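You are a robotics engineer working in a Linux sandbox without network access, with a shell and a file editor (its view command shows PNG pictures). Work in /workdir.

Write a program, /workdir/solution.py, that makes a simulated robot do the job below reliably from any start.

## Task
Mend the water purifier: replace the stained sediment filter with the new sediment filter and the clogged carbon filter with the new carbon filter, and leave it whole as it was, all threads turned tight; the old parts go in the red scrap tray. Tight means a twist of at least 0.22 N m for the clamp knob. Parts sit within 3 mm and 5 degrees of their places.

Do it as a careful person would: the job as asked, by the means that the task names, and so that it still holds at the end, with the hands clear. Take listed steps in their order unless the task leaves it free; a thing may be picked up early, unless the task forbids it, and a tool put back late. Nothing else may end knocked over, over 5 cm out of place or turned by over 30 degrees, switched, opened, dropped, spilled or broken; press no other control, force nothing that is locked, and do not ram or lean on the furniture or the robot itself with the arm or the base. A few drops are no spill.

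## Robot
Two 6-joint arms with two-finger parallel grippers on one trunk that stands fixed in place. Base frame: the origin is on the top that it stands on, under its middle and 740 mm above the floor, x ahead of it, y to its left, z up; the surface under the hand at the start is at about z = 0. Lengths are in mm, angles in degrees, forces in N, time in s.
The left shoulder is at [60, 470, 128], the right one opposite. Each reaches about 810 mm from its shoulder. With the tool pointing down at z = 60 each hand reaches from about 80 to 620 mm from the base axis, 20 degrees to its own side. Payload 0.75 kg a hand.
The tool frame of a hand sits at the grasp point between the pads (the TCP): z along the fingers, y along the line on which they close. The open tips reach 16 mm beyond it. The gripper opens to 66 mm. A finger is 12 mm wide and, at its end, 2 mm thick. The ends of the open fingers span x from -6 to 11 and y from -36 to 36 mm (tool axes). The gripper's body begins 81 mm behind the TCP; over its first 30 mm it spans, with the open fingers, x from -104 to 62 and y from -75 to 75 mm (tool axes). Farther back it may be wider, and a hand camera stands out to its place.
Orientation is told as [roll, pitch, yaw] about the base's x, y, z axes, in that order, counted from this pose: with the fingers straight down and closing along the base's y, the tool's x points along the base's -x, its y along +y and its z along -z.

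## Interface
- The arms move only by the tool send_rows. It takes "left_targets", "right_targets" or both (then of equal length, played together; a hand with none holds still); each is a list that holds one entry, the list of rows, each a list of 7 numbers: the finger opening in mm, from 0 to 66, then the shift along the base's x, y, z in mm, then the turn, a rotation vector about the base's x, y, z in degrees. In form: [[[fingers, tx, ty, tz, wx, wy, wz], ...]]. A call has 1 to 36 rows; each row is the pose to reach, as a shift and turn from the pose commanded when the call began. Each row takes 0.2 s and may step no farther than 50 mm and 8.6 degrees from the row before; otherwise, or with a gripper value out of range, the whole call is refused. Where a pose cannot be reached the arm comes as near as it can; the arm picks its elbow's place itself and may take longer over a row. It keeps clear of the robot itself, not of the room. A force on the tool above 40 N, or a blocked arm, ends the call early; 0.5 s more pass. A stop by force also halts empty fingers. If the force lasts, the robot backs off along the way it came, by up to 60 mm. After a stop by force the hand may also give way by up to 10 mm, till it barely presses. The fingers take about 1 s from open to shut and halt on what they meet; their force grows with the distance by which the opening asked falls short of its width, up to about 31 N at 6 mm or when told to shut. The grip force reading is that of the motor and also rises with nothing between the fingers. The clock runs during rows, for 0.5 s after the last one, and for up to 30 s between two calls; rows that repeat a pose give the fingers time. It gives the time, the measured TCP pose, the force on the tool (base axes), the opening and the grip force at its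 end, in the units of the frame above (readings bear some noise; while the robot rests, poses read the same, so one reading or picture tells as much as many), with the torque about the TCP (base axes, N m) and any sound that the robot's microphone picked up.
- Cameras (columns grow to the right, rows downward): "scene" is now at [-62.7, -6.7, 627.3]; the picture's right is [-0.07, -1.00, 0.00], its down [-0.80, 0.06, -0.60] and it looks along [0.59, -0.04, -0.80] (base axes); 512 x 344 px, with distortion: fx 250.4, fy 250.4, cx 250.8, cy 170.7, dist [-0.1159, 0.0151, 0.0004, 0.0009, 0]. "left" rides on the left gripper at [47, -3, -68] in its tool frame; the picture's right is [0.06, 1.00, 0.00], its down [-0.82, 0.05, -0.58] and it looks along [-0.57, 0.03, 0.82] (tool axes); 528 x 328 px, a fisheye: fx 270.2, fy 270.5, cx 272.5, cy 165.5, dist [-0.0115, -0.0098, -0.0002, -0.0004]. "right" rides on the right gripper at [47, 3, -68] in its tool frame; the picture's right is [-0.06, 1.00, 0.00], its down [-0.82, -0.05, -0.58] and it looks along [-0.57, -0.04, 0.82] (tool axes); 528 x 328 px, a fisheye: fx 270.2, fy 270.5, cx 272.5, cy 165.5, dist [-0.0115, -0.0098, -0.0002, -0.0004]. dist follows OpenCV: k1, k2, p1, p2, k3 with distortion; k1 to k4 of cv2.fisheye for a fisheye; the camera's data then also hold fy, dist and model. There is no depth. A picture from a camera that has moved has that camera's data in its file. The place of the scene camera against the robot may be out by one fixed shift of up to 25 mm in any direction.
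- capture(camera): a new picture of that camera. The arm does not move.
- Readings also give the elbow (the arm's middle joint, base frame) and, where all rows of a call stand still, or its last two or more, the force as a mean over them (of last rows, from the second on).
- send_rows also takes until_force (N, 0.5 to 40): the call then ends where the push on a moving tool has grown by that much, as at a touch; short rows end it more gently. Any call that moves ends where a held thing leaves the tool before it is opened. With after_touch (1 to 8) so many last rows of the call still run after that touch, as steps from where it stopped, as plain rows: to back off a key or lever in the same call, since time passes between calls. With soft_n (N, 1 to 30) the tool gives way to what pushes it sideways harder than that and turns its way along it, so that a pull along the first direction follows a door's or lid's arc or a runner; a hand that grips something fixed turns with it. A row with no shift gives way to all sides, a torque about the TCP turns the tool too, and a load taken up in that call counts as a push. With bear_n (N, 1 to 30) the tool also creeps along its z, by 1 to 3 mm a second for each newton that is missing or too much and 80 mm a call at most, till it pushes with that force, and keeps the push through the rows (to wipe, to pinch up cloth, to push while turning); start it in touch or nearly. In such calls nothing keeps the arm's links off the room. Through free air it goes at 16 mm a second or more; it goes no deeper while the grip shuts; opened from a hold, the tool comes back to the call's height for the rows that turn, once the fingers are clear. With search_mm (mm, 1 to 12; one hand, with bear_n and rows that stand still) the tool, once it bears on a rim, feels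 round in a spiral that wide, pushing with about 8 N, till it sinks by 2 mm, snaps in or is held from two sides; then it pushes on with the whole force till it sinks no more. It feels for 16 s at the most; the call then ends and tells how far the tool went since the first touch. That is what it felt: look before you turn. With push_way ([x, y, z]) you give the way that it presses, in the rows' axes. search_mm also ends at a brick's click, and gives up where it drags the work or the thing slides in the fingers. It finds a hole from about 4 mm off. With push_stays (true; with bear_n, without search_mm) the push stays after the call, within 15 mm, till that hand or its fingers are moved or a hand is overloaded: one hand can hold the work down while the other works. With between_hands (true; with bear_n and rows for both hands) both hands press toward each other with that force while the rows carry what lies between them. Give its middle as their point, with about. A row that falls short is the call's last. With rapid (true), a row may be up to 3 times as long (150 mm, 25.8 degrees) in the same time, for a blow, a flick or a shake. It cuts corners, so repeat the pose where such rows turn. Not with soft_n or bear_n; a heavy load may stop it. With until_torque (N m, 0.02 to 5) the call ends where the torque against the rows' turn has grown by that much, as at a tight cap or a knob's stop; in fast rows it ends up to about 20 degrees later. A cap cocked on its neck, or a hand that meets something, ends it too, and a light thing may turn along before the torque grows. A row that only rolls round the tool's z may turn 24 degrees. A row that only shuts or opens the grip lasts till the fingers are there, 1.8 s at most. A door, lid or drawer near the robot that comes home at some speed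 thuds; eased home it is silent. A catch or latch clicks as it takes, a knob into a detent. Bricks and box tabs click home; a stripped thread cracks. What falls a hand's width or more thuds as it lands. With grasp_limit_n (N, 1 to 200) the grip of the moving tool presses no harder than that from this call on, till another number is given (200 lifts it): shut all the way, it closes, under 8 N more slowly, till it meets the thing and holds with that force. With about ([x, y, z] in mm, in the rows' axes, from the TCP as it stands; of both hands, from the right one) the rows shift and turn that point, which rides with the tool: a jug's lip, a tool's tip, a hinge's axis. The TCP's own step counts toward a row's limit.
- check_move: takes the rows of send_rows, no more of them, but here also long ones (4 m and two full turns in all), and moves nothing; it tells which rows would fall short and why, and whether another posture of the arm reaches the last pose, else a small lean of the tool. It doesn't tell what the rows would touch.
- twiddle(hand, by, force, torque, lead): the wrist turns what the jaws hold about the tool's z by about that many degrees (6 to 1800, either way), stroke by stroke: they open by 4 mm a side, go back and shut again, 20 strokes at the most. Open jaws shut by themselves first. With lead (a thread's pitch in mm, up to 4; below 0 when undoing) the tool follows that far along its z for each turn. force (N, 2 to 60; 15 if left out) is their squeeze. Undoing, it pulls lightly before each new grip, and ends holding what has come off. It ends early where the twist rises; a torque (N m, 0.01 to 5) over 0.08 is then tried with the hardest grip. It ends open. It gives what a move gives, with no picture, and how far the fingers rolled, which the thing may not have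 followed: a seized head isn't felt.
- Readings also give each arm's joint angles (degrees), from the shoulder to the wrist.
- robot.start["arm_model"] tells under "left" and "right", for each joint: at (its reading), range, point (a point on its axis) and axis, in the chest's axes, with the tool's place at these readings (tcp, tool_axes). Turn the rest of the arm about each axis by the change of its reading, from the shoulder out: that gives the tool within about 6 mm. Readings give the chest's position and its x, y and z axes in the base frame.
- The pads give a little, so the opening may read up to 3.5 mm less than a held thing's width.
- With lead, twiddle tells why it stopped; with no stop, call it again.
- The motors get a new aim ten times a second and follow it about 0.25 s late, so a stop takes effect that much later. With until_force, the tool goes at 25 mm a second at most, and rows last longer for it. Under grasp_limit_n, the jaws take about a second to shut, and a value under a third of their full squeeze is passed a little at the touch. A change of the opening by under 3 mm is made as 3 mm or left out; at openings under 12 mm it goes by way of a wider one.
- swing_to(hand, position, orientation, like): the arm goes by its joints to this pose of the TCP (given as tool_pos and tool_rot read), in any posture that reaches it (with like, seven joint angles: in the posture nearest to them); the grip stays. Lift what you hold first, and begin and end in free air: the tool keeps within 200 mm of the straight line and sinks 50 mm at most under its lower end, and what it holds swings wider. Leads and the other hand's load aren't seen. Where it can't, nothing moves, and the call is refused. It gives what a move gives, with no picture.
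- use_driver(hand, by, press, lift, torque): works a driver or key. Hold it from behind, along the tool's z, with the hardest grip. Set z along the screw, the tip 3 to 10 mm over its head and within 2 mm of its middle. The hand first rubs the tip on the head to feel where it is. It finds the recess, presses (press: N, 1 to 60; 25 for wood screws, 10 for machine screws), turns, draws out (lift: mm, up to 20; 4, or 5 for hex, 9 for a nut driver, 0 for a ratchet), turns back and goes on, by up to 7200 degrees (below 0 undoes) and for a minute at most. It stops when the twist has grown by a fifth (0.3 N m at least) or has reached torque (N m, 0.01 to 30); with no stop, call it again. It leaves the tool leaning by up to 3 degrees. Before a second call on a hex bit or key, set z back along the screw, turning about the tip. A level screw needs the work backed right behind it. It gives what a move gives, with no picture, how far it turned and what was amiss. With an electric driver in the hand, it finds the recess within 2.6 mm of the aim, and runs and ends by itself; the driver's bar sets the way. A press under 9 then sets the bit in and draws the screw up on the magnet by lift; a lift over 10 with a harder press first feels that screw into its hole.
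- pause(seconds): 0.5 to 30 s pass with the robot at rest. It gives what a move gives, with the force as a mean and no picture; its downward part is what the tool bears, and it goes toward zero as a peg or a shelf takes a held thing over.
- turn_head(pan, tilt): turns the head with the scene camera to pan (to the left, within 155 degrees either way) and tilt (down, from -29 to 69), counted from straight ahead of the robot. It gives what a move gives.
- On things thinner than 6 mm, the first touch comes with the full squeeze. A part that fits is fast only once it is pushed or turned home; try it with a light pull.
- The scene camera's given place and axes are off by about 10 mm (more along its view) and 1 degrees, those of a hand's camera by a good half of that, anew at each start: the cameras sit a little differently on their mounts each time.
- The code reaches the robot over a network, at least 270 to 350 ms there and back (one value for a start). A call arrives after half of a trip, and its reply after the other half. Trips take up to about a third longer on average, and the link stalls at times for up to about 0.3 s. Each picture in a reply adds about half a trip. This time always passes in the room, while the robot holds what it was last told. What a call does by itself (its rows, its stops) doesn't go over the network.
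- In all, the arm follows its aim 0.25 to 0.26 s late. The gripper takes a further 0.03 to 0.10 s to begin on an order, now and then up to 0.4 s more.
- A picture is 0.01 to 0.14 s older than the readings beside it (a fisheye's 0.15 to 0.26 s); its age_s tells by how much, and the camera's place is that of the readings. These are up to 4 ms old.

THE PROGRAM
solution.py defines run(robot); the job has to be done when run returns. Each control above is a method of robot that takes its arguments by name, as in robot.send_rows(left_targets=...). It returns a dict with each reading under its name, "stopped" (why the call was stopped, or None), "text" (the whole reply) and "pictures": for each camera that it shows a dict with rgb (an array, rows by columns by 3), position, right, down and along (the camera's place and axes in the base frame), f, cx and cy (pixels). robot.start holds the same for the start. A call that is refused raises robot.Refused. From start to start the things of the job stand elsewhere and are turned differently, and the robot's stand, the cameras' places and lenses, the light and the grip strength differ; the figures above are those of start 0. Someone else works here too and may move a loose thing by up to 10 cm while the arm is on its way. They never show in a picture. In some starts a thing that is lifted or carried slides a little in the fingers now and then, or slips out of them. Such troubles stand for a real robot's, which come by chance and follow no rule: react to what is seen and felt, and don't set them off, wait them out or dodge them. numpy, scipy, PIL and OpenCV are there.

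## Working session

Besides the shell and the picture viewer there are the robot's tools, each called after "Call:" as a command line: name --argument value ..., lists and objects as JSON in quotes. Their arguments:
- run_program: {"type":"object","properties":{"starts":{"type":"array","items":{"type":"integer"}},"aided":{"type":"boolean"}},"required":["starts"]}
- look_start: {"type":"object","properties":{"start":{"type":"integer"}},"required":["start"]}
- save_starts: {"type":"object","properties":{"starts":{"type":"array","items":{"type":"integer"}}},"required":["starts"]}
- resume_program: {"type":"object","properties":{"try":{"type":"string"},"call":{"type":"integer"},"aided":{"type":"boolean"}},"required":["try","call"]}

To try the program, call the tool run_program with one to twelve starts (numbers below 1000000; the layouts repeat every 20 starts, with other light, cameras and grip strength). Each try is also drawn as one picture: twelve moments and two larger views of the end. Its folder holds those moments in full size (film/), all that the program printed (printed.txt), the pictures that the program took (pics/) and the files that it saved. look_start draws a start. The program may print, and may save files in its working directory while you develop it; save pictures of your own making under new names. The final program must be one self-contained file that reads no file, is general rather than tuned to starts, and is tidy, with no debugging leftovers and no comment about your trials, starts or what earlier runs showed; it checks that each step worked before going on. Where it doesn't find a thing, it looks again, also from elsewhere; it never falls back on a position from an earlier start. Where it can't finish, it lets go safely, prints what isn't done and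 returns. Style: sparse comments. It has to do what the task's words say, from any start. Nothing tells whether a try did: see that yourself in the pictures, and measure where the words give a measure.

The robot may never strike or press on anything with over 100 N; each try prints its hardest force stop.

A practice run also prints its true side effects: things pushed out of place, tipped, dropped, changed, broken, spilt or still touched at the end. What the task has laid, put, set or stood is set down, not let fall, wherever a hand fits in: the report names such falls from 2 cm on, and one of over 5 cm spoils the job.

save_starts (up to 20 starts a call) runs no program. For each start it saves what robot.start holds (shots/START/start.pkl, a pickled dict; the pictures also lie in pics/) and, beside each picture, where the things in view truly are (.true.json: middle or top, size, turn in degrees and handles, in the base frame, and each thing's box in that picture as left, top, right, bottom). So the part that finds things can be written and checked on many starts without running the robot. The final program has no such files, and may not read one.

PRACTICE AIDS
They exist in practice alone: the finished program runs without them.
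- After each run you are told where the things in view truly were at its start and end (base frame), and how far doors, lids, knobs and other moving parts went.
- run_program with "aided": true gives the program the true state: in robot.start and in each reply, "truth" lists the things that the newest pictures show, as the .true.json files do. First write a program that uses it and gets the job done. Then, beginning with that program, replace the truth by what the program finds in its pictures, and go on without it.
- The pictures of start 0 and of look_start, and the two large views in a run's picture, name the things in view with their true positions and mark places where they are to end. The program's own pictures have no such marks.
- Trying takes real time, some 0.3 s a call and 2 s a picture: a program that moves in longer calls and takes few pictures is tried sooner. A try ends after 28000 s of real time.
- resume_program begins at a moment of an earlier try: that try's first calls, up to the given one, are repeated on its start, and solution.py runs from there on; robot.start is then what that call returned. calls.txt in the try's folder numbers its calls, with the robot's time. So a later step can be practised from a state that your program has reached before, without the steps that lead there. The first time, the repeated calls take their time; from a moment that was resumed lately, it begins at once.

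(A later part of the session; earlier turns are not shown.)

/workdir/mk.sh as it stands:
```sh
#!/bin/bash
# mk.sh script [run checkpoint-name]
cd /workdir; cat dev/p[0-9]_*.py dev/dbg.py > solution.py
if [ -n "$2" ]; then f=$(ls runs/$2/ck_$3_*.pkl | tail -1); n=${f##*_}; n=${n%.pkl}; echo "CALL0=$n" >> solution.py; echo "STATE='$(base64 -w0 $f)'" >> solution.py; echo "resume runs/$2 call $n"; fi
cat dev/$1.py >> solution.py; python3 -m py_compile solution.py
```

```bash
cd /workdir; cat dev/p6_job.py
```

```text
# ---------------------------------------------------------------- the table

class Table:
    """What stands where, and how the hands move things about."""

    def __init__(self, robot):
        self.robot = robot
        readings = dict(robot.start)
        self.hands = {name: Hand(robot, name, readings) for name in SHOULDER}
        self.purifier = Thing('purifier', CLOSED_BODY)
        self.standing = [self.purifier]
        self.scene_shift, self.gaze = np.zeros(3), (0, 0)

    # ------------------------------------------------------------ finding things

    def scene(self):
        picture = Picture(self.robot.capture(camera='scene')['pictures']['scene'])
        picture.pose = shifted(picture.pose, self.scene_shift)
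        return picture

    def face(self, pan, tilt):
        if norm(np.subtract(self.gaze, (pan, tilt))) > 0.1:
            self.robot.turn_head(pan=float(pan), tilt=float(tilt))
            self.gaze = pan, tilt

    def spot(self, picture, thing, radius, lift=0):
        """Search the scene camera's picture for a thing. Gives its pose, or None."""
        T, share, tint = locate(picture, thing.model, inv(picture.pose), thing.pose, radius, lift, 180, 1)
        if share < 0.45 or tint < 0.4:
            return None
        T, eye = picture.pose @ T, picture.pose[:3, 3]
        top = apply(T, Z * thing.model.height)
        level = eye + (top - eye) * (thing.pose[2, 3] + thing.model.height - eye[2]) / (top[2] - eye[2])
        turn = wrap(yaw_of(T) - yaw_of(thing.pose), thing.model.period or 1)
        thing.pose = upright(*level[:2], thing.pose[2, 3], yaw_of(thing.pose) + turn)
        thing.views = {}
        return T

    def find(self, thing, radius=130):
        """Look for a thing with the scene camera, from several directions if need be."""
        self.clear()
        pan = np.clip(heading(thing.pose[:2, 3] + [60, 0]), -70, 70)
        for turn, reach in ((None, radius), ((pan, 62), radius), ((pan / 2, 50), 480), ((35, 62), 480), ((-35, 62), 480)):
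            if turn:
                self.face(*turn)
            if self.spot(self.scene(), thing, reach) is not None:
                return
        raise Trouble(f'the {thing.name} is not to be seen')

    def sight(self, hand, thing):
        """Go and look at a thing from some way off; find it anew if it is not there."""
        self.clear(hand)
        hand.recall(thing)
        for distance in (190, 230, 160):
            hand.travel(hand.viewpoint(apply(thing.pose, Z * thing.model.height), distance), self.headroom(hand))
            if hand.look(thing, 55, 15, 8):
                return
            self.find(thing)
        raise Trouble(f'the {hand.name} hand cannot make out the {thing.name}')

    # ------------------------------------------------------------ room

    def headroom(self, hand):
        """The TCP's height at which the hand and its load pass over everything."""
        return (hand.grasp[2, 3] if hand.held else 16) + self.purifier.model.height + 25

    def clear(self, but=None):
        for hand in self.hands.values():
            rest = np.array([250, hand.side * 400, 300])
            if hand is not but and norm(hand.pose[:3, 3] - rest) > 40:
                R = rot(-Z * bearing(hand.name, hand.pose[:3, 3])) @ hand.pose[:3, :3] if hand.held else DOWN
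                hand.travel(pose(rest, rot(Z * bearing(hand.name, rest)) @ R), self.headroom(hand))

    def gaps(self, points, but=None):
        """For each solid on the table, the points' level distances from it and the height of its top."""
        for thing in self.standing:
            shapes = [(thing.pose, shape) for shape in thing.own.shapes if thing is not but]
            shapes += [(thing.pose @ at, shape) for part, at in thing.parts.items() if part is not but for shape in part.own.shapes]
            for T, shape in shapes:
                yield np.maximum(shape.gap(apply(inv(T), points)), 0), T[2, 3] + shape.z1

    def costs(self, hand, thing, tools):
        """How awkward it is to hold a thing in each of these tool poses. Over AWKWARD it cannot be done."""
        outside = hull(thing.width + 20)
        points = outside @ tools[:, :3, :3].transpose(0, 2, 1) + tools[:, None, :3, 3]
        room = np.min([np.hypot(gap, np.maximum(points[..., 2] - top, 0)).min(1) for gap, top in self.gaps(points, thing)]
                      + [shape.gap(points).min(1) for shape in ROBOT], 0)
        angles = np.array([joints(hand.name, T) for T in tools])
        spin = np.abs([spin_of(hand.name, T) for T in tools])
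        lean = np.degrees(np.arccos(np.clip(-tools[:, 2, 2], -1, 1)))
        faults = [5 * (3 - room), 3 * (np.minimum(0.15 * norm(outside - PAD, axis=1), 12) - points[..., 2]).max(1),
                  np.maximum(JOINT_RANGE[0] - angles, angles - JOINT_RANGE[1]).max(1), lean - 55, (spin - 75) / 20,
                  [SLACK - slack(hand.name, shifted(T, Z * 30)) for T in tools]]
        return np.maximum(20 - room, 0) + 0.08 * spin + 0.4 * lean + 3 * np.maximum(faults, 0).sum(0)

    def hold_costs(self, hand, thing, place):
        tools = place @ pose(Z * thing.contact) @ HOLDS
        return self.costs(hand, thing, tools.reshape(-1, 4, 4)).reshape(HOLDS.shape[:2])

    def turn_costs(self, thing):
        """A round thing may be set down turned by any of TURNS; a square one by quarters, but rather not."""
        return np.where(YAWS % 90, np.inf, 6 * (YAWS > 0)) if thing.own.period else 0 * YAWS

    def choose(self, hand, thing, goal):
        """The hold that best suits both a thing's place and its goal, as (cost, tool pose in the thing's frame)."""
        here, there = (self.hold_costs(hand, thing, place) for place in (self.pose_of(thing), goal))
        there = np.min([np.roll(there, -i, 0) + cost for i, cost in enumerate(self.turn_costs(thing))], 0)
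        costs = 0.85 * np.maximum(here, there) + 0.15 * np.minimum(here, there)
        return costs.min(), pose(Z * thing.contact) @ HOLDS[np.unravel_index(costs.argmin(), costs.shape)]

    def facing(self, hand, place):
        """The turn with which the held thing is best brought to a place."""
        return TURNS[np.argmin(self.costs(hand, hand.held, place @ TURNS @ inv(hand.grasp)) + self.turn_costs(hand.held))]

    def best_hand(self, thing, place):
        return min(self.hands.values(), key=lambda hand: self.hold_costs(hand, thing, place).min())

    def free_places(self, thing, hands):
        """Places on the table near the robot and in reach of these hands, and their merits; the roomiest first."""
        ways = circle(1, 0, 36)[:, :2]
        outlines = [apply(other.pose, np.vstack([shape.corners() for shape in other.own.shapes]))
                    for other in self.standing if other is not thing] + [shape.corners() for shape in ROBOT]
        bounds = [(outline[:, :2] @ ways.T).max(0) for outline in outlines]
        places = np.array([(x, y) for x in range(20, 360, 10) for y in range(-400, 401, 10)], float)
        reach = np.array([norm(places - SHOULDER[hand.name][:2], axis=1) for hand in hands])
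        strain = 0.25 * np.maximum(reach - 560, 0).sum(0) + np.maximum(240 - reach, 0).sum(0) + 0.03 * places[:, 0]
        if len(set(hands)) > 1:
            strain += np.maximum(150 - norm(places, axis=1), 0)
        spans = [(apply(turn, thing.own.shapes[0].corners())[:, :2] @ ways.T).min(0) for turn in TURNS]
        room = np.array([np.min([(places @ ways.T + span - bound).max(1) for bound in bounds], 0) for span in spans])
        merits = np.minimum(room, (45 if thing.own.period else 60) + room / 10) - strain - 1000 * (room < 10)
        if room.max() < 10:
            raise Trouble(f'there is no room to put the {thing.name} down')
        ranks = np.unique(np.geomspace(1, 6000, 900).astype(int))
        turns, spots = np.unravel_index(np.argsort(-merits, None)[ranks], merits.shape)
        return np.array([upright(*places[i], 0, YAWS[k]) for k, i in zip(turns, spots)]), merits[turns, spots]

    def carry(self, hand, target):
        """Take the load to a tool pose, low over the table but clear of all that stands on it."""
        start, outside = hand.pose, hand.outside
        shares = np.linspace(0, 1, 31)
        straight = np.array([between(hand.name, start, target, s) for s in shares])
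        aside = unit(np.cross(Z, (target - start)[:3, 3]))
        routes = []
        for bulge in range(-180, 181, 30):
            way = straight.copy()
            way[:, :3, 3] = (way[:, :3, 3] + np.outer(np.sin(np.pi * shares), aside * bulge)) * [1, 1, 0]
            points = outside @ way[:, :3, :3].transpose(0, 2, 1) + way[:, None, :3, 3]
            ground = np.max([top * (gap < 20) for gap, top in self.gaps(points)], 0)
            floor = (ground + 20 - points[..., 2]).max(1)
            floor[[0, -1]] = np.maximum(floor[[0, -1]], [start[2, 3], target[2, 3]])
            run = np.cumsum([0, *norm(np.diff(way[:, :3, 3], axis=0), axis=1)])
            way[:, 2, 3] = (floor - 1.3 * np.abs(run[:, None] - run)).max(1)
            trespass = np.maximum(35 - np.min([shape.gap(points).min(1) for shape in ROBOT], 0), 0)
            trespass += np.maximum(way[:, 0, 3] - max(start[0, 3], target[0, 3]) - 15, 0) + np.maximum(-way[:, 0, 3], 0)
            trespass += [max(SLACK / 2 - slack(hand.name, T), 0) / 4 for T in way]
            routes.append((run[-1] * (100 + (way[:, 2, 3] + points[..., 2].min(1)).mean()) / 100 + 2 * trespass.sum(), way))
        way = min(routes, key=lambda route: route[0])[1]
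        hand.go(target, 30, via=[hand.reachable(T) for T in way])

    # ------------------------------------------------------------ taking and putting

    def host(self, thing):
        return next((other for other in self.standing if thing in other.parts), thing)

    def pose_of(self, thing):
        host = self.host(thing)
        return host.pose @ host.parts.get(thing, np.eye(4))

    def close_in(self, hand, thing, hold):
        """Bring the open fingers round a thing, measuring on the way."""
        target = lambda: self.pose_of(thing) @ hold
        over = thing.own.height - thing.contact + 3
        hand.opening = min(thing.width + 20, 66)
        first = target() @ pose(-Z * (over + 25))
        hand.go(first, 20, via=[hand.reachable(shifted(first, Z * np.clip(hand.pose[2, 3] - first[2, 3], 0, 60)))])
        for _ in range(4):
            if not hand.look(self.host(thing), 18, 8, 5):
                raise Trouble(f'the {thing.name} is not where it was seen')
            above = target() @ pose(-Z * (over + 12))
            if norm(difference(above, hand.pose)[:2]) < 2.5:
                break
            hand.settle(above, 1.5, 2)
        for _ in range(4):
            hand.settle(target(), 1.0, 3, step=8)
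            if not hand.look(self.host(thing), 6, 4, 2):
                raise Trouble(f'the {thing.name} is not where it was seen')
            if (np.abs(difference(target(), hand.pose)[:3]) < [2, 2, 3]).all():
                return
        raise Trouble(f'the {hand.name} hand does not get to the {thing.name}')

    def seize(self, hand, thing):
        hand.grip(0)
        if abs(hand.width - thing.width) > 4.5:
            raise Trouble(f'the fingers did not close on the {thing.name}')
        thing.pose = self.pose_of(thing)
        hand.held, hand.grasp = thing, inv(hand.pose) @ thing.pose
        hand.grasp[1, 3] = 0
        self.host(thing).parts.pop(thing, None)
        self.standing = [other for other in self.standing if other is not thing]

    def lift(self, hand, by):
        hand.go(shifted(hand.pose, Z * by), 7)

    def release(self, hand):
        thing, hand.held = hand.held, None
        hand.grip(min(thing.width + 20, 66))
        hand.go(hand.pose @ pose(-Z * (thing.own.height - thing.contact + 25)), 8)

    def set_down(self, hand, place):
        thing = hand.held
        self.carry(hand, shifted(place, Z * 30) @ inv(hand.grasp))
        hand.inspect()
        hand.go(shifted(place, Z * 16) @ inv(hand.grasp), 8)
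        before, left = np.inf, self.bear(hand, place, 11)
        while before - left > 1.5 and left > -15:
            before, left = left, self.bear(hand, place, 6)
        if left > 15:
            raise Trouble(f'the {thing.name} does not come down')
        T = hand.pose @ hand.grasp
        hand.rise += place[2, 3] - T[2, 3]
        thing.pose, thing.views = upright(*T[:2, 3], place[2, 3], yaw_of(T)), {}
        self.standing.append(thing)
        self.release(hand)
        hand.look(thing)

    def park(self, hand, *others):
        """Set the load down on a free place, where the other hands can reach it too."""
        places, merits = self.free_places(hand.held, [hand, *others])
        self.set_down(hand, places[np.argmax(merits - self.costs(hand, hand.held, places @ inv(hand.grasp)))])

    def pick(self, hand, thing, goal):
        """Take a thing up in a way that suits the place where it is to go."""
        self.sight(hand, self.host(thing))
        cost, hold = self.choose(hand, thing, goal)
        if cost > AWKWARD:
            raise Trouble(f'the {hand.name} hand has no way to take the {thing.name}')
        seat = self.purifier.parts.get(thing)
        self.close_in(hand, thing, hold)
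        self.seize(hand, thing)
        self.lift(hand, 24 if seat is None else thing.depth)
        if seat is not None and seat[:2, 3].any():
            hand.go(shifted(hand.pose, self.purifier.pose[:3, :3] @ (seat[:3, 3] * [0.8, 0.8, 0])), 15)

    def put_aside(self, hand, thing, *others):
        self.pick(hand, thing, self.free_places(thing, [hand, *others])[0][0])
        self.park(hand, *others)

    def fetch(self, hand, thing, goal):
        """Get a thing into a hand that is to bring it to the goal. If it stands badly for that, it is moved first."""
        other = self.best_hand(thing, self.pose_of(thing))
        apart = max(self.hold_costs(other, thing, self.pose_of(thing)).min(), self.hold_costs(hand, thing, goal).min())
        if self.choose(hand, thing, goal)[0] > min(apart + (14 if thing.own.period else 6), AWKWARD):
            self.put_aside(other, thing, hand)
        self.pick(hand, thing, goal)

    def bear(self, hand, seat, rows, force=3, stir=0.0, twist=0.0, **options):
        """Let the load sink onto what is under it, stirring and twisting it if asked. Gives its height over the seat."""
        start = hand.pose
        middle = (start @ hand.grasp)[:3, 3]
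        path = []
        for i in range(rows):
            size = np.sin(np.pi * (i + 1) / rows)
            aside = rot(Z * 55 * i) @ X * stir * size
            path.append(pose(middle + aside, rot(Z * twist * size * np.sin(0.6 * i))) @ pose(-middle) @ start)
        hand.send(path, bear_n=force, push_way=[0, 0, -1], **options)
        print('        ', rows, force, stir, twist, options, (inv(seat) @ hand.pose @ hand.grasp)[:3, 3])
        return (hand.pose @ hand.grasp)[2, 3] - seat[2, 3]

    def sink(self, hand, seat, rim):
        """Ease the load down into its seat. If it misses the way in, it stops rim above it. Tells whether it went home."""
        left = (hand.pose @ hand.grasp)[2, 3] - seat[2, 3]
        left, searched = self.bear(hand, seat, min(int(left / 2.2) + 3, 30)), False
        for _ in range(5):
            if left < min(rim / 2, 4):
                return True
            before, left = left, self.bear(hand, seat, 20, 5, 2.5, 4 if left < 12 and hand.held.own.period else 0)
            if before - left < 1.5 and left > min(rim / 2, 4):
                if searched or left < rim - 4:
                    return False
                left, searched = self.bear(hand, seat, 3, 4, search_mm=6), True
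                hand.send([hand.pose] * 6, soft_n=2)
        return False
```

```bash
cd /workdir; cat dev/p7_steps.py; cat dev/dbg.py; cat dev/f1.py; cat dev/e23.py
```

```text
# ---------------------------------------------------------------- the job

class Job(Table):
    def __init__(self, robot):
        super().__init__(robot)
        self.cover = Thing('cover', COVER, 68, 34, 62)
        self.knob = Thing('clamp knob', KNOB, 8, 34)
        self.head = Thing('filter head', HEAD, 22, 40, 66)
        self.old = {'sediment': Thing('stained sediment filter', filter_model('brown'), 78, 44, 32),
                    'carbon': Thing('clogged carbon filter', filter_model('grey'), 78, 44, 32)}
        self.new = {'sediment': Thing('new sediment filter', filter_model('white'), 78, 44, 32),
                    'carbon': Thing('new carbon filter', filter_model('blue'), 78, 44, 32)}
        self.scrap = Thing('scrap tray', tray_model('red', 30))
        self.spares = Thing('spares tray', tray_model('purple', 13))
        self.seats = {self.head: pose(HEAD_SEAT), self.knob: pose(KNOB_SEAT), self.cover: pose(COVER_SEAT)}
        self.purifier.parts = dict(self.seats)
        self.seats.update({filters[kind]: pose(SOCKETS[kind]) for filters in (self.old, self.new) for kind in filters})
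        self.standing += [self.scrap, self.spares, *self.new.values()]
        self.surveyed = self.oriented = self.tight = False

    def survey(self):
        """Find everything. What a hand's camera shows of the purifier corrects the scene camera's place."""
        purifier = self.purifier
        self.clear()
        for hand in self.hands.values():
            hand.calibrate()
        self.find(purifier, 480)
        self.near, self.far = sorted(self.hands.values(), key=lambda hand: norm(purifier.pose[:3, 3] - SHOULDER[hand.name]))
        self.sight(self.near, purifier)
        self.clear()
        seen = self.spot(self.scene(), copy.copy(purifier), 70, 40)
        if seen is None or norm((purifier.pose - seen)[:3, 3] + self.scene_shift) > 55:
            raise Trouble('the cameras disagree about the purifier')
        self.scene_shift += (purifier.pose - seen)[:3, 3]
        for thing in (self.scrap, self.spares):
            self.find(thing, 480)
        for thing in self.new.values():
            thing.pose = shifted(self.spares.pose, Z * 4)
            self.find(thing)
        self.surveyed = True

    def remove_cover(self):
        self.put_aside(self.far, self.cover)

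    def at_knob(self, hand, spin):
        """The tool pose round the knob, finger tips just over the head, with the wrist rolled by spin."""
        point = apply(self.purifier.pose, KNOB_SEAT + Z * self.knob.contact)
        yaw = bearing(hand.name, point)
        return pose(point, pointing(yaw, hand.tilt_for(point, yaw))) @ pose(-Z * PAD[2], rot(Z * spin))

    def knob_height(self, hand):
        """Measure the knob's lift off its seat, against the head."""
        picture, seat = hand.picture(), self.purifier.parts[self.knob]
        if not any(hand.look(self.purifier, *search, picture) for search in ((6, 4, 2), (18, 8, 12))):
            raise Trouble('the clamp knob cannot be made out')
        camera = hand.mount @ inv(hand.pose)
        guesses = [camera @ self.purifier.pose @ seat @ pose(Z * dz) for dz in (0, -2.5, 2.5)]
        T = max((refine(picture, KNOB.edges, G, G, [1, 1, 5, 0.1, 0.1, 0.01]) for G in guesses), key=lambda fit: fit[1])[0]
        return (inv(camera @ self.purifier.pose) @ T)[2, 3] - KNOB_SEAT[2]

    def take_knob(self, hand, spin):
        """Roll the open hand to spin and shut it on the knob. Gives the knob's lift off its seat."""
        hand.roll(hand.pose, spin - hand.spin)
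        for _ in range(5):
            height = self.knob_height(hand)
            if (np.abs(difference(self.at_knob(hand, spin), hand.pose)[:3]) > [1.8, 1.8, 3]).any():
                hand.settle(self.at_knob(hand, spin), 1.0, 3, step=6)
                continue
            hand.grip(0)
            if abs(hand.width - self.knob.width) < 3:
                return height
            hand.grip(52)
            hand.go(shifted(hand.pose, Z * 4))
        raise Trouble('the fingers do not close on the clamp knob')

    def reach_knob(self, hand):
        self.sight(hand, self.purifier)
        point = apply(self.pose_of(self.knob), Z * self.knob.contact)
        yaw = bearing(hand.name, point)
        self.close_in(hand, self.knob, inv(self.pose_of(self.knob)) @ holding(point, yaw, hand.tilt_for(point, yaw)))

    def unscrew(self):
        hand, parts = self.near, self.purifier.parts
        self.reach_knob(hand)
        for _ in range(14):
            expected = parts[self.knob][2, 3] - KNOB_SEAT[2]
            height = (self.take_knob(hand, SWEEP / 2) + expected) / 2 + PITCH * SWEEP / 360
            hand.roll(hand.pose, -SWEEP, PITCH * SWEEP / 360)
            parts[self.knob] = pose(KNOB_SEAT + Z * min(height, THREAD))
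            print('height', height)
            if height > THREAD - 0.5 and self.comes_off(hand):
                hand.roll(hand.pose, SWEEP / 2)
                self.park(hand)
                return
            hand.grip(52)
        raise Trouble('the clamp knob does not come off')

    def comes_off(self, hand):
        """Pull lightly at the knob, and lift it off if it follows."""
        start, grasp = hand.pose, inv(hand.pose) @ self.pose_of(self.knob)
        seat = self.purifier.parts.pop(self.knob)
        hand.held, hand.grasp = self.knob, grasp
        hand.send([start] * 11, bear_n=2, push_way=[0, 0, 1])
        picture = hand.picture()
        hand.inspect(picture)
        hand.look(self.purifier, 8, 14, 4, picture)
        gap = (hand.pose @ hand.grasp)[2, 3] - KNOB_SEAT[2]
        print('gap', gap, 'rose', hand.pose[2, 3] - start[2, 3])
        if gap > THREAD + 4:
            self.lift(hand, max(34 - gap, 1))
            return True
        hand.go(start, 3)
        hand.held, self.purifier.parts[self.knob] = None, seat
        return False

    def remove_head(self):
        hand = self.near
        self.pick(hand, self.head, self.free_places(self.head, [hand])[0][0])
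        self.purifier.own = STRIPPED_BODY
        self.park(hand)

    def orient(self):
        """Tell by the filters' colours which way round the open purifier stands."""
        hand, purifier = self.near, self.purifier
        purifier.own, purifier.parts = OPEN_BODY, {old: self.seats[old] for old in self.old.values()}
        hand.recall(purifier)
        hand.travel(hand.viewpoint(apply(purifier.pose, Z * 126), 200), self.headroom(hand))
        picture, camera = hand.picture(), hand.mount @ inv(hand.pose)
        turns = [pose(R=rot(Z * yaw)) for yaw in (0, 90, 180, 270)]
        fits = [locate(picture, purifier.model, camera, purifier.pose @ turn, 20, 8, 5, 4) for turn in turns]
        print([np.round(fit[1:], 2).tolist() for fit in fits])
        turn = turns[np.argmax([share + tint for _, share, tint in fits])]
        purifier.pose, purifier.views = purifier.pose @ turn, {}
        for part in (self.head, self.cover):
            self.seats[part] = inv(turn) @ self.seats[part]
        if not hand.look(purifier, 20, 8, 5, picture):
            raise Trouble('the open purifier cannot be made out')
        self.oriented = True

    def scrap_place(self, hand):
        """A corner of the scrap tray: the farthest one, or the one opposite what is already in it."""
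        corners = [self.scrap.pose @ pose((x, y, 4)) for x in (-28, 28) for y in (-28, 28)]
        shunned = [self.pose_of(part)[:3, 3] for part in self.scrap.parts] or [SHOULDER[hand.name]]
        return max(corners, key=lambda corner: min(norm(corner[:3, 3] - at) for at in shunned))

    def discard(self, old):
        hand = self.best_hand(old, self.scrap.pose @ pose(Z * 4))
        self.fetch(hand, old, self.scrap_place(hand))
        hand.recall(self.scrap)
        for _ in range(3):
            place = self.scrap.pose @ pose(Z * 59)
            place = shifted(place, -(rot(Z * bearing(hand.name, place[:3, 3])) @ X) * 65)
            self.carry(hand, place @ self.facing(hand, place) @ inv(hand.grasp))
            if hand.look(self.scrap, 55, 0, 8):
                place = self.scrap_place(hand)
                self.set_down(hand, place @ self.facing(hand, place))
                self.standing.remove(old)
                self.scrap.parts[old] = inv(self.scrap.pose) @ old.pose
                return
            self.find(self.scrap)
        raise Trouble('the scrap tray cannot be made out')

    def toward(self, hand, seat):
        """A function that gives the tool pose which holds the load some way off its seat."""
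        hand.recall(self.purifier)
        turn = self.facing(hand, self.purifier.pose @ seat)
        return lambda by: self.purifier.pose @ shifted(seat, by) @ turn @ inv(hand.grasp)

    def line_up(self, hand, at, height):
        """Hold the load at a height over its seat, measuring both."""
        for _ in range(4):
            hand.settle(at(Z * height), 0.8, 2, step=12)
            picture = hand.picture()
            hand.inspect(picture)
            if not hand.look(self.purifier, 8, 5, 3, picture):
                raise Trouble('the purifier cannot be made out')
            if norm((at(Z * height) - hand.pose)[:2, 3]) < 1.2:
                break

    def insert(self, new):
        purifier, seat = self.purifier, self.seats[new]
        hand = self.best_hand(new, purifier.pose @ seat)
        self.fetch(hand, new, purifier.pose @ seat)
        at = self.toward(hand, seat)
        self.carry(hand, at(seat[:3, 3] * [0.8, 0.8, 0] + Z * 34))
        if not hand.look(purifier, 25, 10, 6):
            raise Trouble('the purifier is not where it was seen')
        for _ in range(3):
            self.line_up(hand, at, 24)
            if self.sink(hand, purifier.pose @ seat, 12):
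                self.release(hand)
                purifier.parts[new] = seat
                hand.look(purifier)
                return
        raise Trouble(f'the {new.name} does not go into its socket')

    def behold(self):
        """Measure the purifier by the scene camera. Gives the camera's direction and the purifier's pose in its frame."""
        self.clear()
        self.face(heading(self.purifier.pose[:2, 3] + [60, 0]), 55)
        picture = self.scene()
        seen = self.spot(picture, copy.copy(self.purifier), 40, 15)
        if seen is None:
            raise Trouble('the purifier is not where it was seen')
        return self.gaze, inv(picture.pose) @ seen

    def trace(self, view, part, guess, spread, hand=None):
        """Fit the head or the cover to the scene camera's picture. The poses are in the purifier's frame."""
        gaze, camera = view
        self.face(*gaze)
        picture = self.scene()
        if hand:
            fingers = apply(camera @ guess @ inv(hand.grasp), hull(hand.width))
            hide(picture, cv2.convexHull(picture.project(fingers[:-55]).astype(np.float32))[:, 0])
        guess, edges = camera @ guess, (COVER_OUTLINE if part is self.cover else part.own).edges
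        fits = [refine(picture, edges, T, guess, spread, (4, 3, 2, 2)) for _, T in slide(picture, edges, guess, 14, 4)]
        T, share, _ = max(fits, key=lambda fit: fit[1])
        if share < 0.45:
            raise Trouble(f'the {part.name} cannot be made out over the purifier')
        return inv(camera) @ T

    def guide(self, hand, view):
        """Place the purifier under a load that hides it from the hand's camera."""
        guess = inv(self.purifier.pose) @ hand.pose @ hand.grasp
        seen = self.trace(view, hand.held, guess, [12, 12, 0.8 if hand.held is self.cover else 0.1, 0.01, 0.01, 4], hand)
        hand.adopt(self.purifier, hand.grasp @ inv(seen))
        return guess, seen

    def fit(self, hand, part, heights, rim):
        purifier, seat = self.purifier, self.seats[part]
        self.clear()
        self.body = purifier.pose
        self.body = self.spot(self.behold(), copy.copy(purifier), 40, 15)
        if self.body is None:
            raise Trouble('the purifier is not where it was seen')
        self.fetch(hand, part, shifted(purifier.pose @ seat, Z * heights[0]))
        hand.inspect()
        at = self.toward(hand, seat)
        self.carry(hand, at(Z * (heights[0] + 14)))
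        hand.inspect()
        self.guide(hand)
        for height in heights:
            for _ in range(4):
                hand.settle(at(Z * height), 0.8, 2, step=8)
                self.guide(hand)
                off = difference(at(Z * height) @ hand.grasp, hand.pose @ hand.grasp)
                if norm(off[:2]) < 1.5 and norm(off[3:]) < 1.5:
                    break
        home = self.sink(hand, purifier.pose @ seat, rim)
        self.guide(hand)
        if not home:
            raise Trouble(f'the {part.name} does not go on')
        self.release(hand)
        purifier.parts[part] = seat

    def fit_head(self):
        self.fit(self.near, self.head, [52], 40)
        self.purifier.own, self.purifier.parts = CLOSED_BODY, {self.head: self.purifier.parts[self.head]}
        self.near.look(self.purifier)

    def fit_cover(self):
        self.fit(self.far, self.cover, [55, 20], 7)
        self.far.look(self.purifier)

    def fit_knob(self):
        hand, purifier, seat = self.near, self.purifier, pose(KNOB_SEAT + Z * THREAD)
        self.fetch(hand, self.knob, purifier.pose @ seat)
        hand.inspect()
        at = self.toward(hand, seat)
        self.carry(hand, at(Z * 30))
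        if not hand.look(purifier, 25, 10, 6):
            raise Trouble('the purifier is not where it was seen')
        self.line_up(hand, at, 15)
        if not self.sink(hand, purifier.pose @ seat, 6.5):
            raise Trouble('the clamp knob does not go onto its rod')
        hand.held, purifier.parts[self.knob] = None, seat
        hand.grip(52)

    def tighten(self):
        """Screw the knob down, then turn it on in small steps until its twist is well past tight."""
        hand, parts = self.near, self.purifier.parts
        if norm((hand.pose - self.at_knob(hand, 0))[:3, 3]) > 15:
            self.reach_knob(hand)
        twist = lambda: -hand.read('torque') @ hand.pose[:3, 2]
        running = [0.1]
        for _ in range(14):
            height = (self.take_knob(hand, -SWEEP / 2) + parts[self.knob][2, 3] - KNOB_SEAT[2]) / 2
            stopped = hand.roll(hand.pose, SWEEP, rate=20 if height > 2 else 12, bear_n=2, push_way=[0, 0, -1], until_torque=0.15)['stopped']
            height -= PITCH * (SWEEP / 2 + hand.spin) / 360
            parts[self.knob] = pose(KNOB_SEAT + Z * max(height, 0))
            print('height %.1f twist %.2f' % (height, twist()))
            if not stopped:
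                running.append(twist())
            while stopped and height < 2 and hand.spin < SWEEP / 2:
                print('twist', twist(), hand.spin)
                if twist() > np.median(running) + TWIST:
                    self.tight = True
                    break
                hand.roll(hand.pose, 7)
            hand.grip(52)
            if self.tight:
                self.lift(hand, 40)
                hand.roll(hand.pose, -hand.spin)
                return
        raise Trouble('the clamp knob does not get tight')

    def steps(self):
        """The steps in their order: what each achieves, whether that is so now, and how it is done."""
        fitted = lambda part: part in self.purifier.parts
        aside = lambda part: part in self.standing
        yield 'find the parts', lambda: self.surveyed, self.survey
        yield 'take the cover off', lambda: aside(self.cover), self.remove_cover
        yield 'unscrew the clamp knob', lambda: aside(self.knob), self.unscrew
        yield 'take the filter head off', lambda: aside(self.head), self.remove_head
        yield 'find the old filters', lambda: self.oriented, self.orient
        for old, new in zip(self.old.values(), self.new.values()):
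            yield f'scrap the {old.name}', lambda old=old: old in self.scrap.parts, functools.partial(self.discard, old)
            yield f'fit the {new.name}', functools.partial(fitted, new), functools.partial(self.insert, new)
        yield 'put the filter head back', lambda: fitted(self.head), self.fit_head
        yield 'put the clamp knob back', lambda: fitted(self.knob), self.fit_knob
        yield 'tighten the clamp knob', lambda: self.tight, self.tighten
        yield 'put the cover back', lambda: fitted(self.cover), self.fit_cover
# ---- practice scaffolding
import pickle,base64,sys,io,time
np.set_printoptions(precision=1,suppress=True,linewidth=200)
FITS=[]
class Spy:
    def __init__(s,r,n0=0):
        s.r=r; s.start=r.start; s.Refused=r.Refused; s.log=[]; s.n0=n0; s.truth={t['name']:t for t in r.start.get('truth',[])}; s.last=dict(r.start)
    def __getattr__(s,n):
        if n.startswith('__'): raise AttributeError(n)
        f=getattr(s.r,n)
        def g(**k):
            o=f(**k); s.last.update(o)
            if n=='capture': s.truth={t['name']:t for t in o.get('truth',[])}
            s.log.append((n,k,o))
            if o.get('stopped'): print('      STOP',s.n,o['stopped'][:110])
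            for w in ('thud','click','crack'):
                if w in o.get('text',''): print('      SOUND',s.n,[l for l in o['text'].split('\n') if w in l])
            return o
        return g
    @property
    def n(s): return s.n0+len(s.log)
    def tr(s,*names):
        return ' '.join(f"{n.split()[0][:4]}{n.split()[1][:4]}{[int(v) for v in t['centre']]}y{t.get('yaw') or 0:.0f}t{t.get('tilt')}" for n,t in s.truth.items() if any(k in n for k in names) and 'centre' in t)
SPY=None
def show(h,tag=''):
    T=h.pose
    print('   ',tag,'#%d t%.0f'%(SPY.n,h.readings['time_s']),h.name,T[:3,3],'z',T[:3,2]*57.3,'q6',h.read('joint angles')[6],'F',h.read('contact_force'),'Tz %.2f'%h.read('torque')[2],'w',h.width)
_locate=locate
LAST=[0,0]
def locate(picture,model,camera,guess,*a):
    t=time.time(); o=_locate(picture,model,camera,guess,*a); LAST[:]=o[1],o[2],time.time()-t
    FITS.append((SPY.n,picture.rgb.astype('u1'),np.packbits(picture.clear),{k:getattr(picture,k) for k in('focal','centre','dist','fisheye','pose','size')},[(type(x).__name__,vars(x)) for x in model.shapes],model.spots,model.period,camera,guess,a,o))
    return o
_look=Hand.look
def look(h,thing,*a,**k):
    G=thing.pose; ok=_look(h,thing,*a,**k); W=thing.pose
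    key={'purifier':['cover','head','knob'] if len(thing.parts)>2 else ['head','knob','water']}.get(thing.name,[thing.name])
    print(f"      look #{SPY.n} {h.name[0]} {thing.name} {'ok' if ok else 'FAIL'} q{LAST[0]:.2f} c{LAST[1]:.2f} {LAST[2]:.1f}s",W[:2,3],'y%.1f'%yaw_of(W),'d',W[:2,3]-G[:2,3],'skew',rotvec(h.skew)[:2],'rise %.1f'%h.rise,SPY.tr(*key))
    return ok
Hand.look=look
_inspect=Hand.inspect
def inspect(h,*a,**k):
    ok=_inspect(h,*a,**k); W=h.pose@h.grasp
    print(f"      inspect #{SPY.n} {h.held.name} {'ok' if ok else 'FAIL'}",h.grasp[:3,3],'axis',h.grasp[:2,2]*57.3,'at',W[:3,3],'y%.1f'%yaw_of(W),SPY.tr(h.held.name))
    return ok
Hand.inspect=inspect
_spot=Table.spot
def spot(j,p,thing,*a,**k):
    o=_spot(j,p,thing,*a,**k); print(f"      spot #{SPY.n} {thing.name} {'FAIL' if o is None else 'ok'} q{LAST[0]:.2f} c{LAST[1]:.2f} {LAST[2]:.1f}s",thing.pose[:3,3],'y%.0f'%yaw_of(thing.pose),SPY.tr(thing.name)); return o
Table.spot=spot
_send=Hand.send
def send(h,*a,**k):
    try: return _send(h,*a,**k)
    except Slipped:
        W=h.pose@h.grasp; print('SLIP',SPY.n,h.held.name,'at',W[:3,3],'t=%.0f'%SPY.last['time_s'],(SPY.log[-1][2]['stopped'] or '')[:30],'of',len(a[0])); raise
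Hand.send=send
def _traced(name):
    f=getattr(Job,name)
    def g(j,h,*a,**k):
        o=f(j,h,*a,**k); show(h,name+(' %.1f'%o if isinstance(o,float) else '')); return o
    setattr(Job,name,g)
for _n in ('close_in','seize','bear','release','lift','carry'): _traced(_n)
_guide=Job.guide
def guide(j,h,v):
    G,T=_guide(j,h,v);q=0; s=j.seats[h.held]; t={n.split()[-1]:v for n,v in SPY.truth.items()}; tr=''
    if 'purifier' in t and h.held.name.split()[-1] in t:
        P=t['purifier']; L=t[h.held.name.split()[-1]]; c=np.array(P['centre'])-rot(Z*P['yaw'])@[28,0,0]
        tr=((rot(-Z*P['yaw'])@(np.array(L['centre'])-c))[:2],L['centre'][2]-s[2,3]-(39 if h.held is j.cover else 16.5),'y%.0f t%d'%(wrap(L['yaw']-P['yaw']),L['tilt']))
    print('      guide #%d q%.2f'%(SPY.n,q),'guess',(G-s)[:3,3],'seen',(T-s)[:3,3],'y%.1f'%wrap(yaw_of(T)-yaw_of(s)),'lean',T[:2,2]*57.3,'true',*tr)
Job.guide=guide
_choose=Table.choose
def choose(j,h,thing,goal):
    t=time.time(); c,H=_choose(j,h,thing,goal); T=j.pose_of(thing)@H
    print('      choose',h.name,thing.name,'cost %.0f spin %.0f lean %.0f %.1fs'%(c,spin_of(h.name,T),180-lean_of(T),time.time()-t)); return c,H
Table.choose=choose
class _P(pickle.Pickler):
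    def persistent_id(s,o):
        if isinstance(o,Spy): return 'robot'
        if o is SPY.readings: return 'readings'
        if isinstance(o,type) and o.__name__ in ('Job','Hand','Thing','Model','Box','Cylinder'): return 'class '+o.__name__
        if isinstance(o,Model):
            for k,v in globals().items():
                if v is o: return 'class '+k
class _U(pickle.Unpickler):
    def persistent_load(s,i): return SPY if i=='robot' else SPY.readings if i=='readings' else globals()[i[6:]]
def checkpoint(job,name):
    with open(f'ck_{name}_{SPY.n}.pkl','wb') as f: _P(f).dump(job)
    print(f'== {name} done at call {SPY.n}, t={SPY.last["time_s"]:.0f}')
def begin(robot):
    global SPY
    SPY=Spy(robot,globals().get('CALL0',0))
    if 'STATE' in globals():
        SPY.readings=dict(robot.start); return _U(io.BytesIO(base64.b64decode(STATE))).load()
    job=Job(SPY); SPY.readings=job.hands['left'].readings; return job
def finish():
    pickle.dump([(n,k,{a:b for a,b in o.items() if a!='pictures' or KEEP or k.get('camera')=='scene'}) for n,k,o in SPY.log],open('log.pkl','wb')); pickle.dump(FITS,open('fits.pkl','wb'))
KEEP=False
def renew(job):
    job.head.own=HEAD; job.scrap.own=tray_model('red',30)
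    for d,ts in ((job.old,('brown','grey')),(job.new,('white','blue'))):
        for t,c in zip(d.values(),ts): t.own=filter_model(c)
def run(robot):
    job=begin(robot)
    try:
        for i,(what,done,step) in enumerate(job.steps()):
            if i<globals().get('FIRST',0): continue
            for attempt in range(2):
                try: step(); break
                except Trouble as e:
                    print('TROUBLE',what,e); checkpoint(job,'trouble%d'%i)
                    if isinstance(e,Slipped) or any(h.held for h in job.hands.values()) or attempt:
                        job.robot.pause(seconds=2); job.scene(); [h.picture() for h in job.hands.values()]; print(SPY.tr('')); return
                    for h in job.hands.values(): h.grip(66)
            checkpoint(job,'s%d'%i)
            if i in (0,1,2,3,9,12): job.clear(); job.scene(); print('SCENE',i,SPY.n,SPY.tr('cover','head','water'))
        job.clear()
        print('ALL DONE')
    finally: finish(); print('.'*2500)
def dither(hand,targets,sizes):
    out=[]
    for i,(T,a) in enumerate(zip(targets,sizes)):
        q=joints(hand.name,T); out.append(T@inv(tool_at(hand.name,q))@tool_at(hand.name,q+np.array([1,1,-1,1,-1,1])*a*(-1)**i))
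    return out
def run(robot):
    job=begin(robot)
    try:
        P=job.purifier
        part,hand,H,rim=(job.head,job.near,52,40) if PART=='head' else (job.cover,job.far,20,7)
        seat=job.seats[part]; view=job.behold()
        job.fetch(hand,part,shifted(P.pose@seat,Z*52)); hand.inspect(); at=job.toward(hand,seat)
        job.carry(hand,at(Z*68)); hand.inspect(); job.guide(hand,view); hand.settle(at(Z*52),.8,2,8); job.guide(hand,view)
        for amp,rad,tw,deep in ((.7,3.5,2,9),(.7,5,3,9),(.7,3.5,2,14)):
          for k,off in enumerate((0,2.5,2.5,2.5,4,4,4)):
            o=rot(Z*(k*120))@X*off
            hand.go(at(Z*(H+18)),5); hand.inspect(); hand.settle(at(o+Z*H),.8,3,8); job.guide(hand,view); S=P.pose@seat
            z0=(hand.pose@hand.grasp)[2,3]-S[2,3]; zs=np.r_[np.linspace(z0,rim-deep,12),[rim-deep]*24]; size=np.r_[[0]*6,np.sin(np.linspace(0,np.pi,30))]
            T=[at(o+Z*z+rot(Z*40*i)@X*rad*size[i])@hand.grasp@pose(R=rot(Z*tw*size[i]*np.sin(1.1*i)))@inv(hand.grasp) for i,z in enumerate(zs)]
            hand.send(dither(hand,T,np.r_[[amp]*29,np.linspace(amp,0,6),0]))
            r=[(inv(S)@hand.pose@hand.grasp)[:3,3]]
            job.scene(); t=SPY.tr(part.name)
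            job.bear(hand,S,5); r.append((inv(S)@hand.pose@hand.grasp)[:3,3])
            job.scene(); print('TRIAL',amp,rad,tw,deep,o[:2],*r,hand.width,t,SPY.tr(part.name,'water'))
    finally: finish(); print('.'*2500)
PART='cover'
```

View /workdir/start0/pics/000_scene.png

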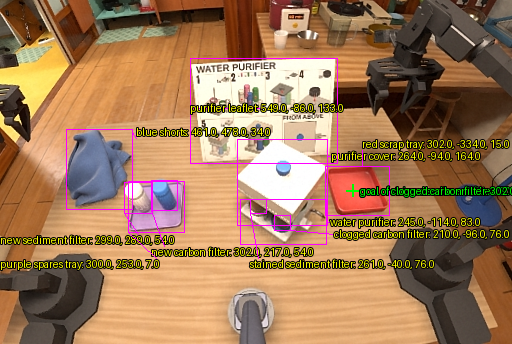

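```bash
cd /workdir; ls runs | tail -30; ls runs/030_start10 | head -40; cat dev/sub.py; cat dev/pr.sh; cat dev/ov.py; cat dev/calls.py; df -h . | tail -1
```

```text
020_start14
021_start14
022_start14
023_start14
024_start14
025_start14
026_start3
026_start4
026_start7
026_start8
027_start10
027_start11
027_start12
027_start13
027_start15
027_start17
027_start18
027_start9
028_start17
029_start17
030_start10
030_start11
030_start12
030_start13
030_start15
030_start17
031_start10
032_start17
033_start17
034_start17
calls.txt
ck_s0_13.pkl
ck_s1_35.pkl
ck_s2_115.pkl
ck_s3_140.pkl
ck_s4_145.pkl
ck_s5_169.pkl
ck_s6_196.pkl
ck_s7_220.pkl
ck_s8_248.pkl
ck_trouble9_285.pkl
film
film.png
fits.pkl
log.pkl
pics
printed.txt
solution.py
def sub(f,a,b,n=1):
    f='/workdir/dev/'+f; s=open(f).read(); assert s.count(a)>=1,(f,a); open(f,'w').write(s.replace(a,b,n))
def cut(f,a,b,new):
    """replace from the start of a up to (not including) b"""
    f='/workdir/dev/'+f; s=open(f).read(); i=s.index(a); j=s.index(b,i+1) if b else len(s); open(f,'w').write(s[:i]+new+s[j:])
#!/bin/bash
# pr.sh run [from] [to] : printed lines, shortened
sed -n "/${2:-.}/,/${3:-ZZZZ}/p" /workdir/runs/$1/printed.txt | sed 's/watepuri\[[^]]*\]y[-0-9]*t[0-9]* //; s/^ *//; s/ filter//; s/: the force on the tool changed.*//; s/\[ */[/g; s/  */ /g' | grep -v "^\.\.\.\.\." | cut -c1-${W:-170}
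# ov.py cols scale run:call ...
exec(open('/workdir/dev/tools.py').read())
ims=[];C={}
for a in sys.argv[3:]:
    r,ns=a.split(':')
    F=C.setdefault(r,None) or fits(r); C[r]=F
    for n in ns.split(','):
        p,m,cam,g,args,o=F[int(n)][-1]
        im=draw(canvas(p,float(sys.argv[2]),.55),p,m,o[0]); cv2.putText(im,f'{r[4:]} #{n} q{o[1]:.2f} c{o[2]:.2f}',(5,15),0,.5,(0,255,255),1); ims.append(im)
sheet(ims,int(sys.argv[1]))
import pickle,sys,numpy as np,re
np.set_printoptions(precision=1,suppress=True,linewidth=200)
run,a,b=sys.argv[1],int(sys.argv[2]),int(sys.argv[3])
L=pickle.load(open(f'/workdir/runs/{run}/log.pkl','rb'))
n0=re.search(r'CALL0=(\d+)',open(f'/workdir/runs/{run}/solution.py').read()); n0=int(n0[1]) if n0 else 0
for i,(n,k,o) in enumerate(L,n0+1):
    if a<=i<=b:
        if n!='send_rows': print(i,n,*k.values()); continue
        h='left' if 'left_targets' in k else 'right'; r=np.array(k[h+'_targets'][0])
        print(i,h[0],len(r),r[-1],*[f'{x[:6]}={v}' for x,v in k.items() if 'targ' not in x and 'way' not in x],'->',np.array(o[h+'_tool_pos']),'q456',np.array(o[h+'_joint angles'])[4:],'F',np.array(o[h+'_contact_force']),'T%.2f'%o[h+'_torque'][2],'w',o[h+'_gripper_width'],(o['stopped'] or '')[:70],[l[:200] for l in o['text'].split('\n') if ':' not in l[:45] and l.strip()] or '')
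/dev/vda        252G  3.8G   78G   5% /
```

```bash
cd /workdir; sed -e "s/^PART='cover'/PART='head'/" -e 's/((.7,3.5,2,9),(.7,5,3,9),(.7,3.5,2,14))/((.7,4.5,0,10),(.5,3,0,14))/' dev/e23.py > dev/e24.py; ./mk.sh e24 030_start10 s8
```

```text
resume runs/030_start10 call 248
```

Call:
resume_program --try "runs/030_start10" --call 248 --aided true

```text
start 10: the program ran to its end; ended at 1156 s after 160 calls; force stops 0; side effects: wp head is still touched; picture: runs/035_start10/film.png
truly, at the start (base frame, mm): water purifier middle [203.0, -22.0, 83.0], turned -168.0 degrees; new sediment filter middle [314.0, 288.0, 54.0], turned -88.0 degrees; new carbon filter middle [317.0, 216.0, 54.0], turned -88.0 degrees; membrane filter middle [200.0, -61.0, 76.0], turned -168.0 degrees; purifier cover middle [229.0, -16.0, 164.0], turned -168.0 degrees; clogged carbon filter middle [184.0, 13.0, 76.0], turned -168.0 degrees; scrap top [373.0, -307.0, 4.0], turned -86.0 degrees; purple spares tray middle [315.0, 252.0, 7.0], turned -88.0 degrees; purifier leaflet middle [539.0, 31.0, 133.0], turned -96.0 degrees; red scrap tray middle [373.0, -307.0, 15.0], turned -86.0 degrees
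truly, at the end (base frame, mm): water purifier middle [203.0, -22.0, 83.0], turned -168.0 degrees; new sediment filter middle [259.0, 29.0, 76.0], turned -149.0 degrees; new carbon filter middle [184.0, 13.0, 76.0], turned -119.0 degrees; membrane filter middle [200.0, -61.0, 76.0], turned -168.0 degrees; mineral filter middle [275.0, -45.0, 76.0], turned -168.0 degrees; filter head middle [225.0, -18.0, 176.0], turned -168.0 degrees; purifier cover middle [25.0, 233.0, 39.0], turned 177.0 degrees; clamp knob middle [17.0, -228.0, 11.0], turned 166.0 degrees; stained sediment filter middle [401.0, -271.0, 54.0], turned 169.0 degrees; clogged carbon filter middle [350.0, -323.0, 54.0], turned 107.0 degrees; scrap top [373.0, -307.0, 4.0], turned -86.0 degrees; purifier leaflet middle [539.0, 31.0, 133.0], turned -96.0 degrees; purple spares tray middle [315.0, 252.0, 7.0], turned -88.0 degrees; blue shorts middle [461.0, 478.0, 34.0], its own corners (two of the hem, then the upper outer ends) [[471.0, 524.0, 1.0], [342.0, 515.0, 1.0], [343.0, 410.0, 6.0], [491.0, 385.0, 2.0]], the middle of its top edge [385.0, 458.0, 1.0], 18% lying open; red scrap tray middle [373.0, -307.0, 15.0], turned -86.0 degrees
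................................................................................................................................................................................................................................................................................................................................................................................................................................................................................................................................................................................................................................................................................................................................................................................................................................................................................................................................................................................................................................................................................................................................................................................................................................................................................................................................................................................................................................................................................................................................................................................................................................................................................................................................................................................................................................................................................................................................................................................................................................................................................................................................................................................................................................................................................................................................................................................................................................................................................................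...................................................................................................
```

```bash
cd /workdir; W=220 dev/pr.sh 035_start10 | grep -E "TRIAL|guide" | cut -c1-200
```

```text
guide #266 q0.00 guess [-7. -2.7 65.1] seen [-9.4 -3.7 65.1] y-0.3 lean [0.2 0.4] true [-7.5 -3.7] 64.5 y0 t0
guide #269 q0.00 guess [2. -0.4 53. ] seen [1.9 -0.2 53. ] y0.0 lean [-0.3 0.1] true [3.3 -0.9] 51.5 y0 t1
guide #275 q0.00 guess [0.4 1.4 47.8] seen [0.2 1.2 47.8] y0.0 lean [-0.2 -0.6] true [1.5 0.5] 46.5 y0 t1
TRIAL 0.7 4.5 0 10 [0. 0.] [-0.5 -1.5 35. ] [0.8 0.2 27.8] 38.5 filthead[229, -17, 169]y-172t2 filthead[230, -15, 162]y-172t1
guide #285 q0.00 guess [-1.5 2.7 52.7] seen [-1.4 2.8 52.7] y-0.2 lean [0.2 0.1] true [-0.2 1.9] 51.5 y0 t0
TRIAL 0.7 4.5 0 10 [-1.2 2.2] [-0.8 -1.3 33. ] [-0. -1. 23.7] 38.5 filthead[229, -17, 167]y-168t1 filthead[229, -17, 158]y-168t1
guide #295 q0.00 guess [-1.3 -2.3 49.4] seen [-1.1 -2.7 49.4] y0.1 lean [-0.2 -0.1] true [-0.3 -3.2] 48.5 y0 t1
TRIAL 0.7 4.5 0 10 [-1.3 -2.2] [0.7 -0.1 31.9] [1. 0.6 23.4] 38.5 filthead[230, -16, 166]y-168t1 filthead[230, -15, 158]y-168t1
guide #305 q0.00 guess [2.3 -1.2 56.9] seen [2.4 -0.8 56.9] y-0.3 lean [0.3 0.6] true [3.3 -0.9] 55.5 y0 t0
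TRIAL 0.7 4.5 0 10 [2.5 -0. ] [-0.5 -0.9 28.2] [-0.4 -1.2 19.4] 38.5 filthead[229, -16, 162]y-168t1 filthead[229, -17, 154]y-168t0
guide #315 q0.00 guess [-2.7 2.7 53. ] seen [-3. 2.7 53. ] y0.3 lean [0.2 0. ] true [-2.2 2.3] 51.5 y0 t1
TRIAL 0.7 4.5 0 10 [-2. 3.5] [0.2 -1.3 29.1] [0.8 -1.2 27.6] 38.5 filthead[230, -17, 163]y-168t0 filthead[230, -17, 162]y-168t1
guide #325 q0.00 guess [-2.3 -3.8 51. ] seen [-1.7 -4. 51. ] y-0.0 lean [0.1 -0.1] true [-0.5 -4.2] 49.5 y0 t1
TRIAL 0.7 4.5 0 10 [-2. -3.5] [0.8 1. 33. ] [1.1 1.1 32.9] 38.5 filthead[230, -15, 167]y-168t1 filthead[230, -15, 167]y-168t1
guide #335 q0.00 guess [5.4 -0.1 52.2] seen [4.8 0.1 52.2] y-0.3 lean [-0.1 -0.1] true [5.4 -0.3] 51.5 y0 t1
TRIAL 0.7 4.5 0 10 [4. -0.] [-2.9 -0.4 41.4] [-1.5 1.1 41.6] 38.5 filthead[226, -17, 176]y-168t1 filthead[227, -15, 176]y-168t1
guide #345 q0.00 guess [2.2 0.1 52.4] seen [2.4 0.2 52.4] y0.4 lean [-0.5 -0.2] true [3.3 -0.9] 51.5 y0 t1
TRIAL 0.5 3 0 14 [0. 0.] [0. -1.3 29.8] [1.2 -0.4 22.1] 38.5 filthead[229, -17, 164]y-168t0 filthead[230, -16, 156]y-168t0
guide #355 q0.00 guess [-0.9 1. 49.8] seen [-0.7 0.7 49.8] y0.1 lean [-0.2 -0.1] true [0.3 -0.3] 48.5 y0 t1
TRIAL 0.5 3 0 14 [-1.2 2.2] [2.2 -2.6 41.5] [1.7 -3.1 41.5] 38.5 filthead[232, -18, 176]y-168t1 filthead[231, -19, 176]y-168t1
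guide #365 q0.00 guess [-1. -1.2 47.9] seen [-1. -1.4 47.9] y-0.2 lean [-0.4 -0.6] true [-0.1 -2.2] 46.5 y0 t1
TRIAL 0.5 3 0 14 [-1.3 -2.2] [0.3 0.9 29. ] [0.7 1.1 27.7] 38.5 filthead[229, -15, 163]y-168t0 filthead[230, -15, 162]y-168t0
guide #374 q0.00 guess [2.9 -0.4 50.7] seen [2.9 0.2 50.7] y0.3 lean [-0.1 -0.2] true [4.5 -0.1] 49.5 y0 t1
TRIAL 0.5 3 0 14 [2.5 -0. ] [-0.6 -0.7 28.7] [0.5 0.5 27.5] 38.5 filthead[229, -16, 163]y-168t0 filthead[229, -15, 162]y-168t1
guide #384 q0.00 guess [-1.6 2. 53.9] seen [-1.8 1.8 53.9] y0.1 lean [0.2 0.3] true [-0.4 0.9] 52.5 y0 t0
TRIAL 0.5 3 0 14 [-2. 3.5] [-0.1 -1. 29.4] [0.4 -0.9 27.6] 38.5 filthead[229, -17, 163]y-168t0 filthead[229, -17, 162]y-168t1
guide #394 q0.00 guess [-0.5 -4.5 48.9] seen [-0.2 -4.5 48.9] y-0.4 lean [-0.1 -0.2] true [0.3 -5.4] 47.5 y0 t1
TRIAL 0.5 3 0 14 [-2. -3.5] [4.6 3.5 41.7] [4.6 3.5 41.7] 38.5 filthead[233, -11, 176]y-168t1 filthead[233, -12, 176]y-168t1
guide #404 q0.00 guess [3.8 -0.5 52.5] seen [3.4 -0.5 52.5] y-0.3 lean [0.2 0.2] true [4.3 -1.1] 51.5 y0 t0
TRIAL 0.5 3 0 14 [4. -0.] [-3.5 -0.3 41.5] [-3.5 -0.3 41.5] 38.5 filthead[225, -18, 176]y-168t1 filthead[225, -18, 176]y-168t1
```

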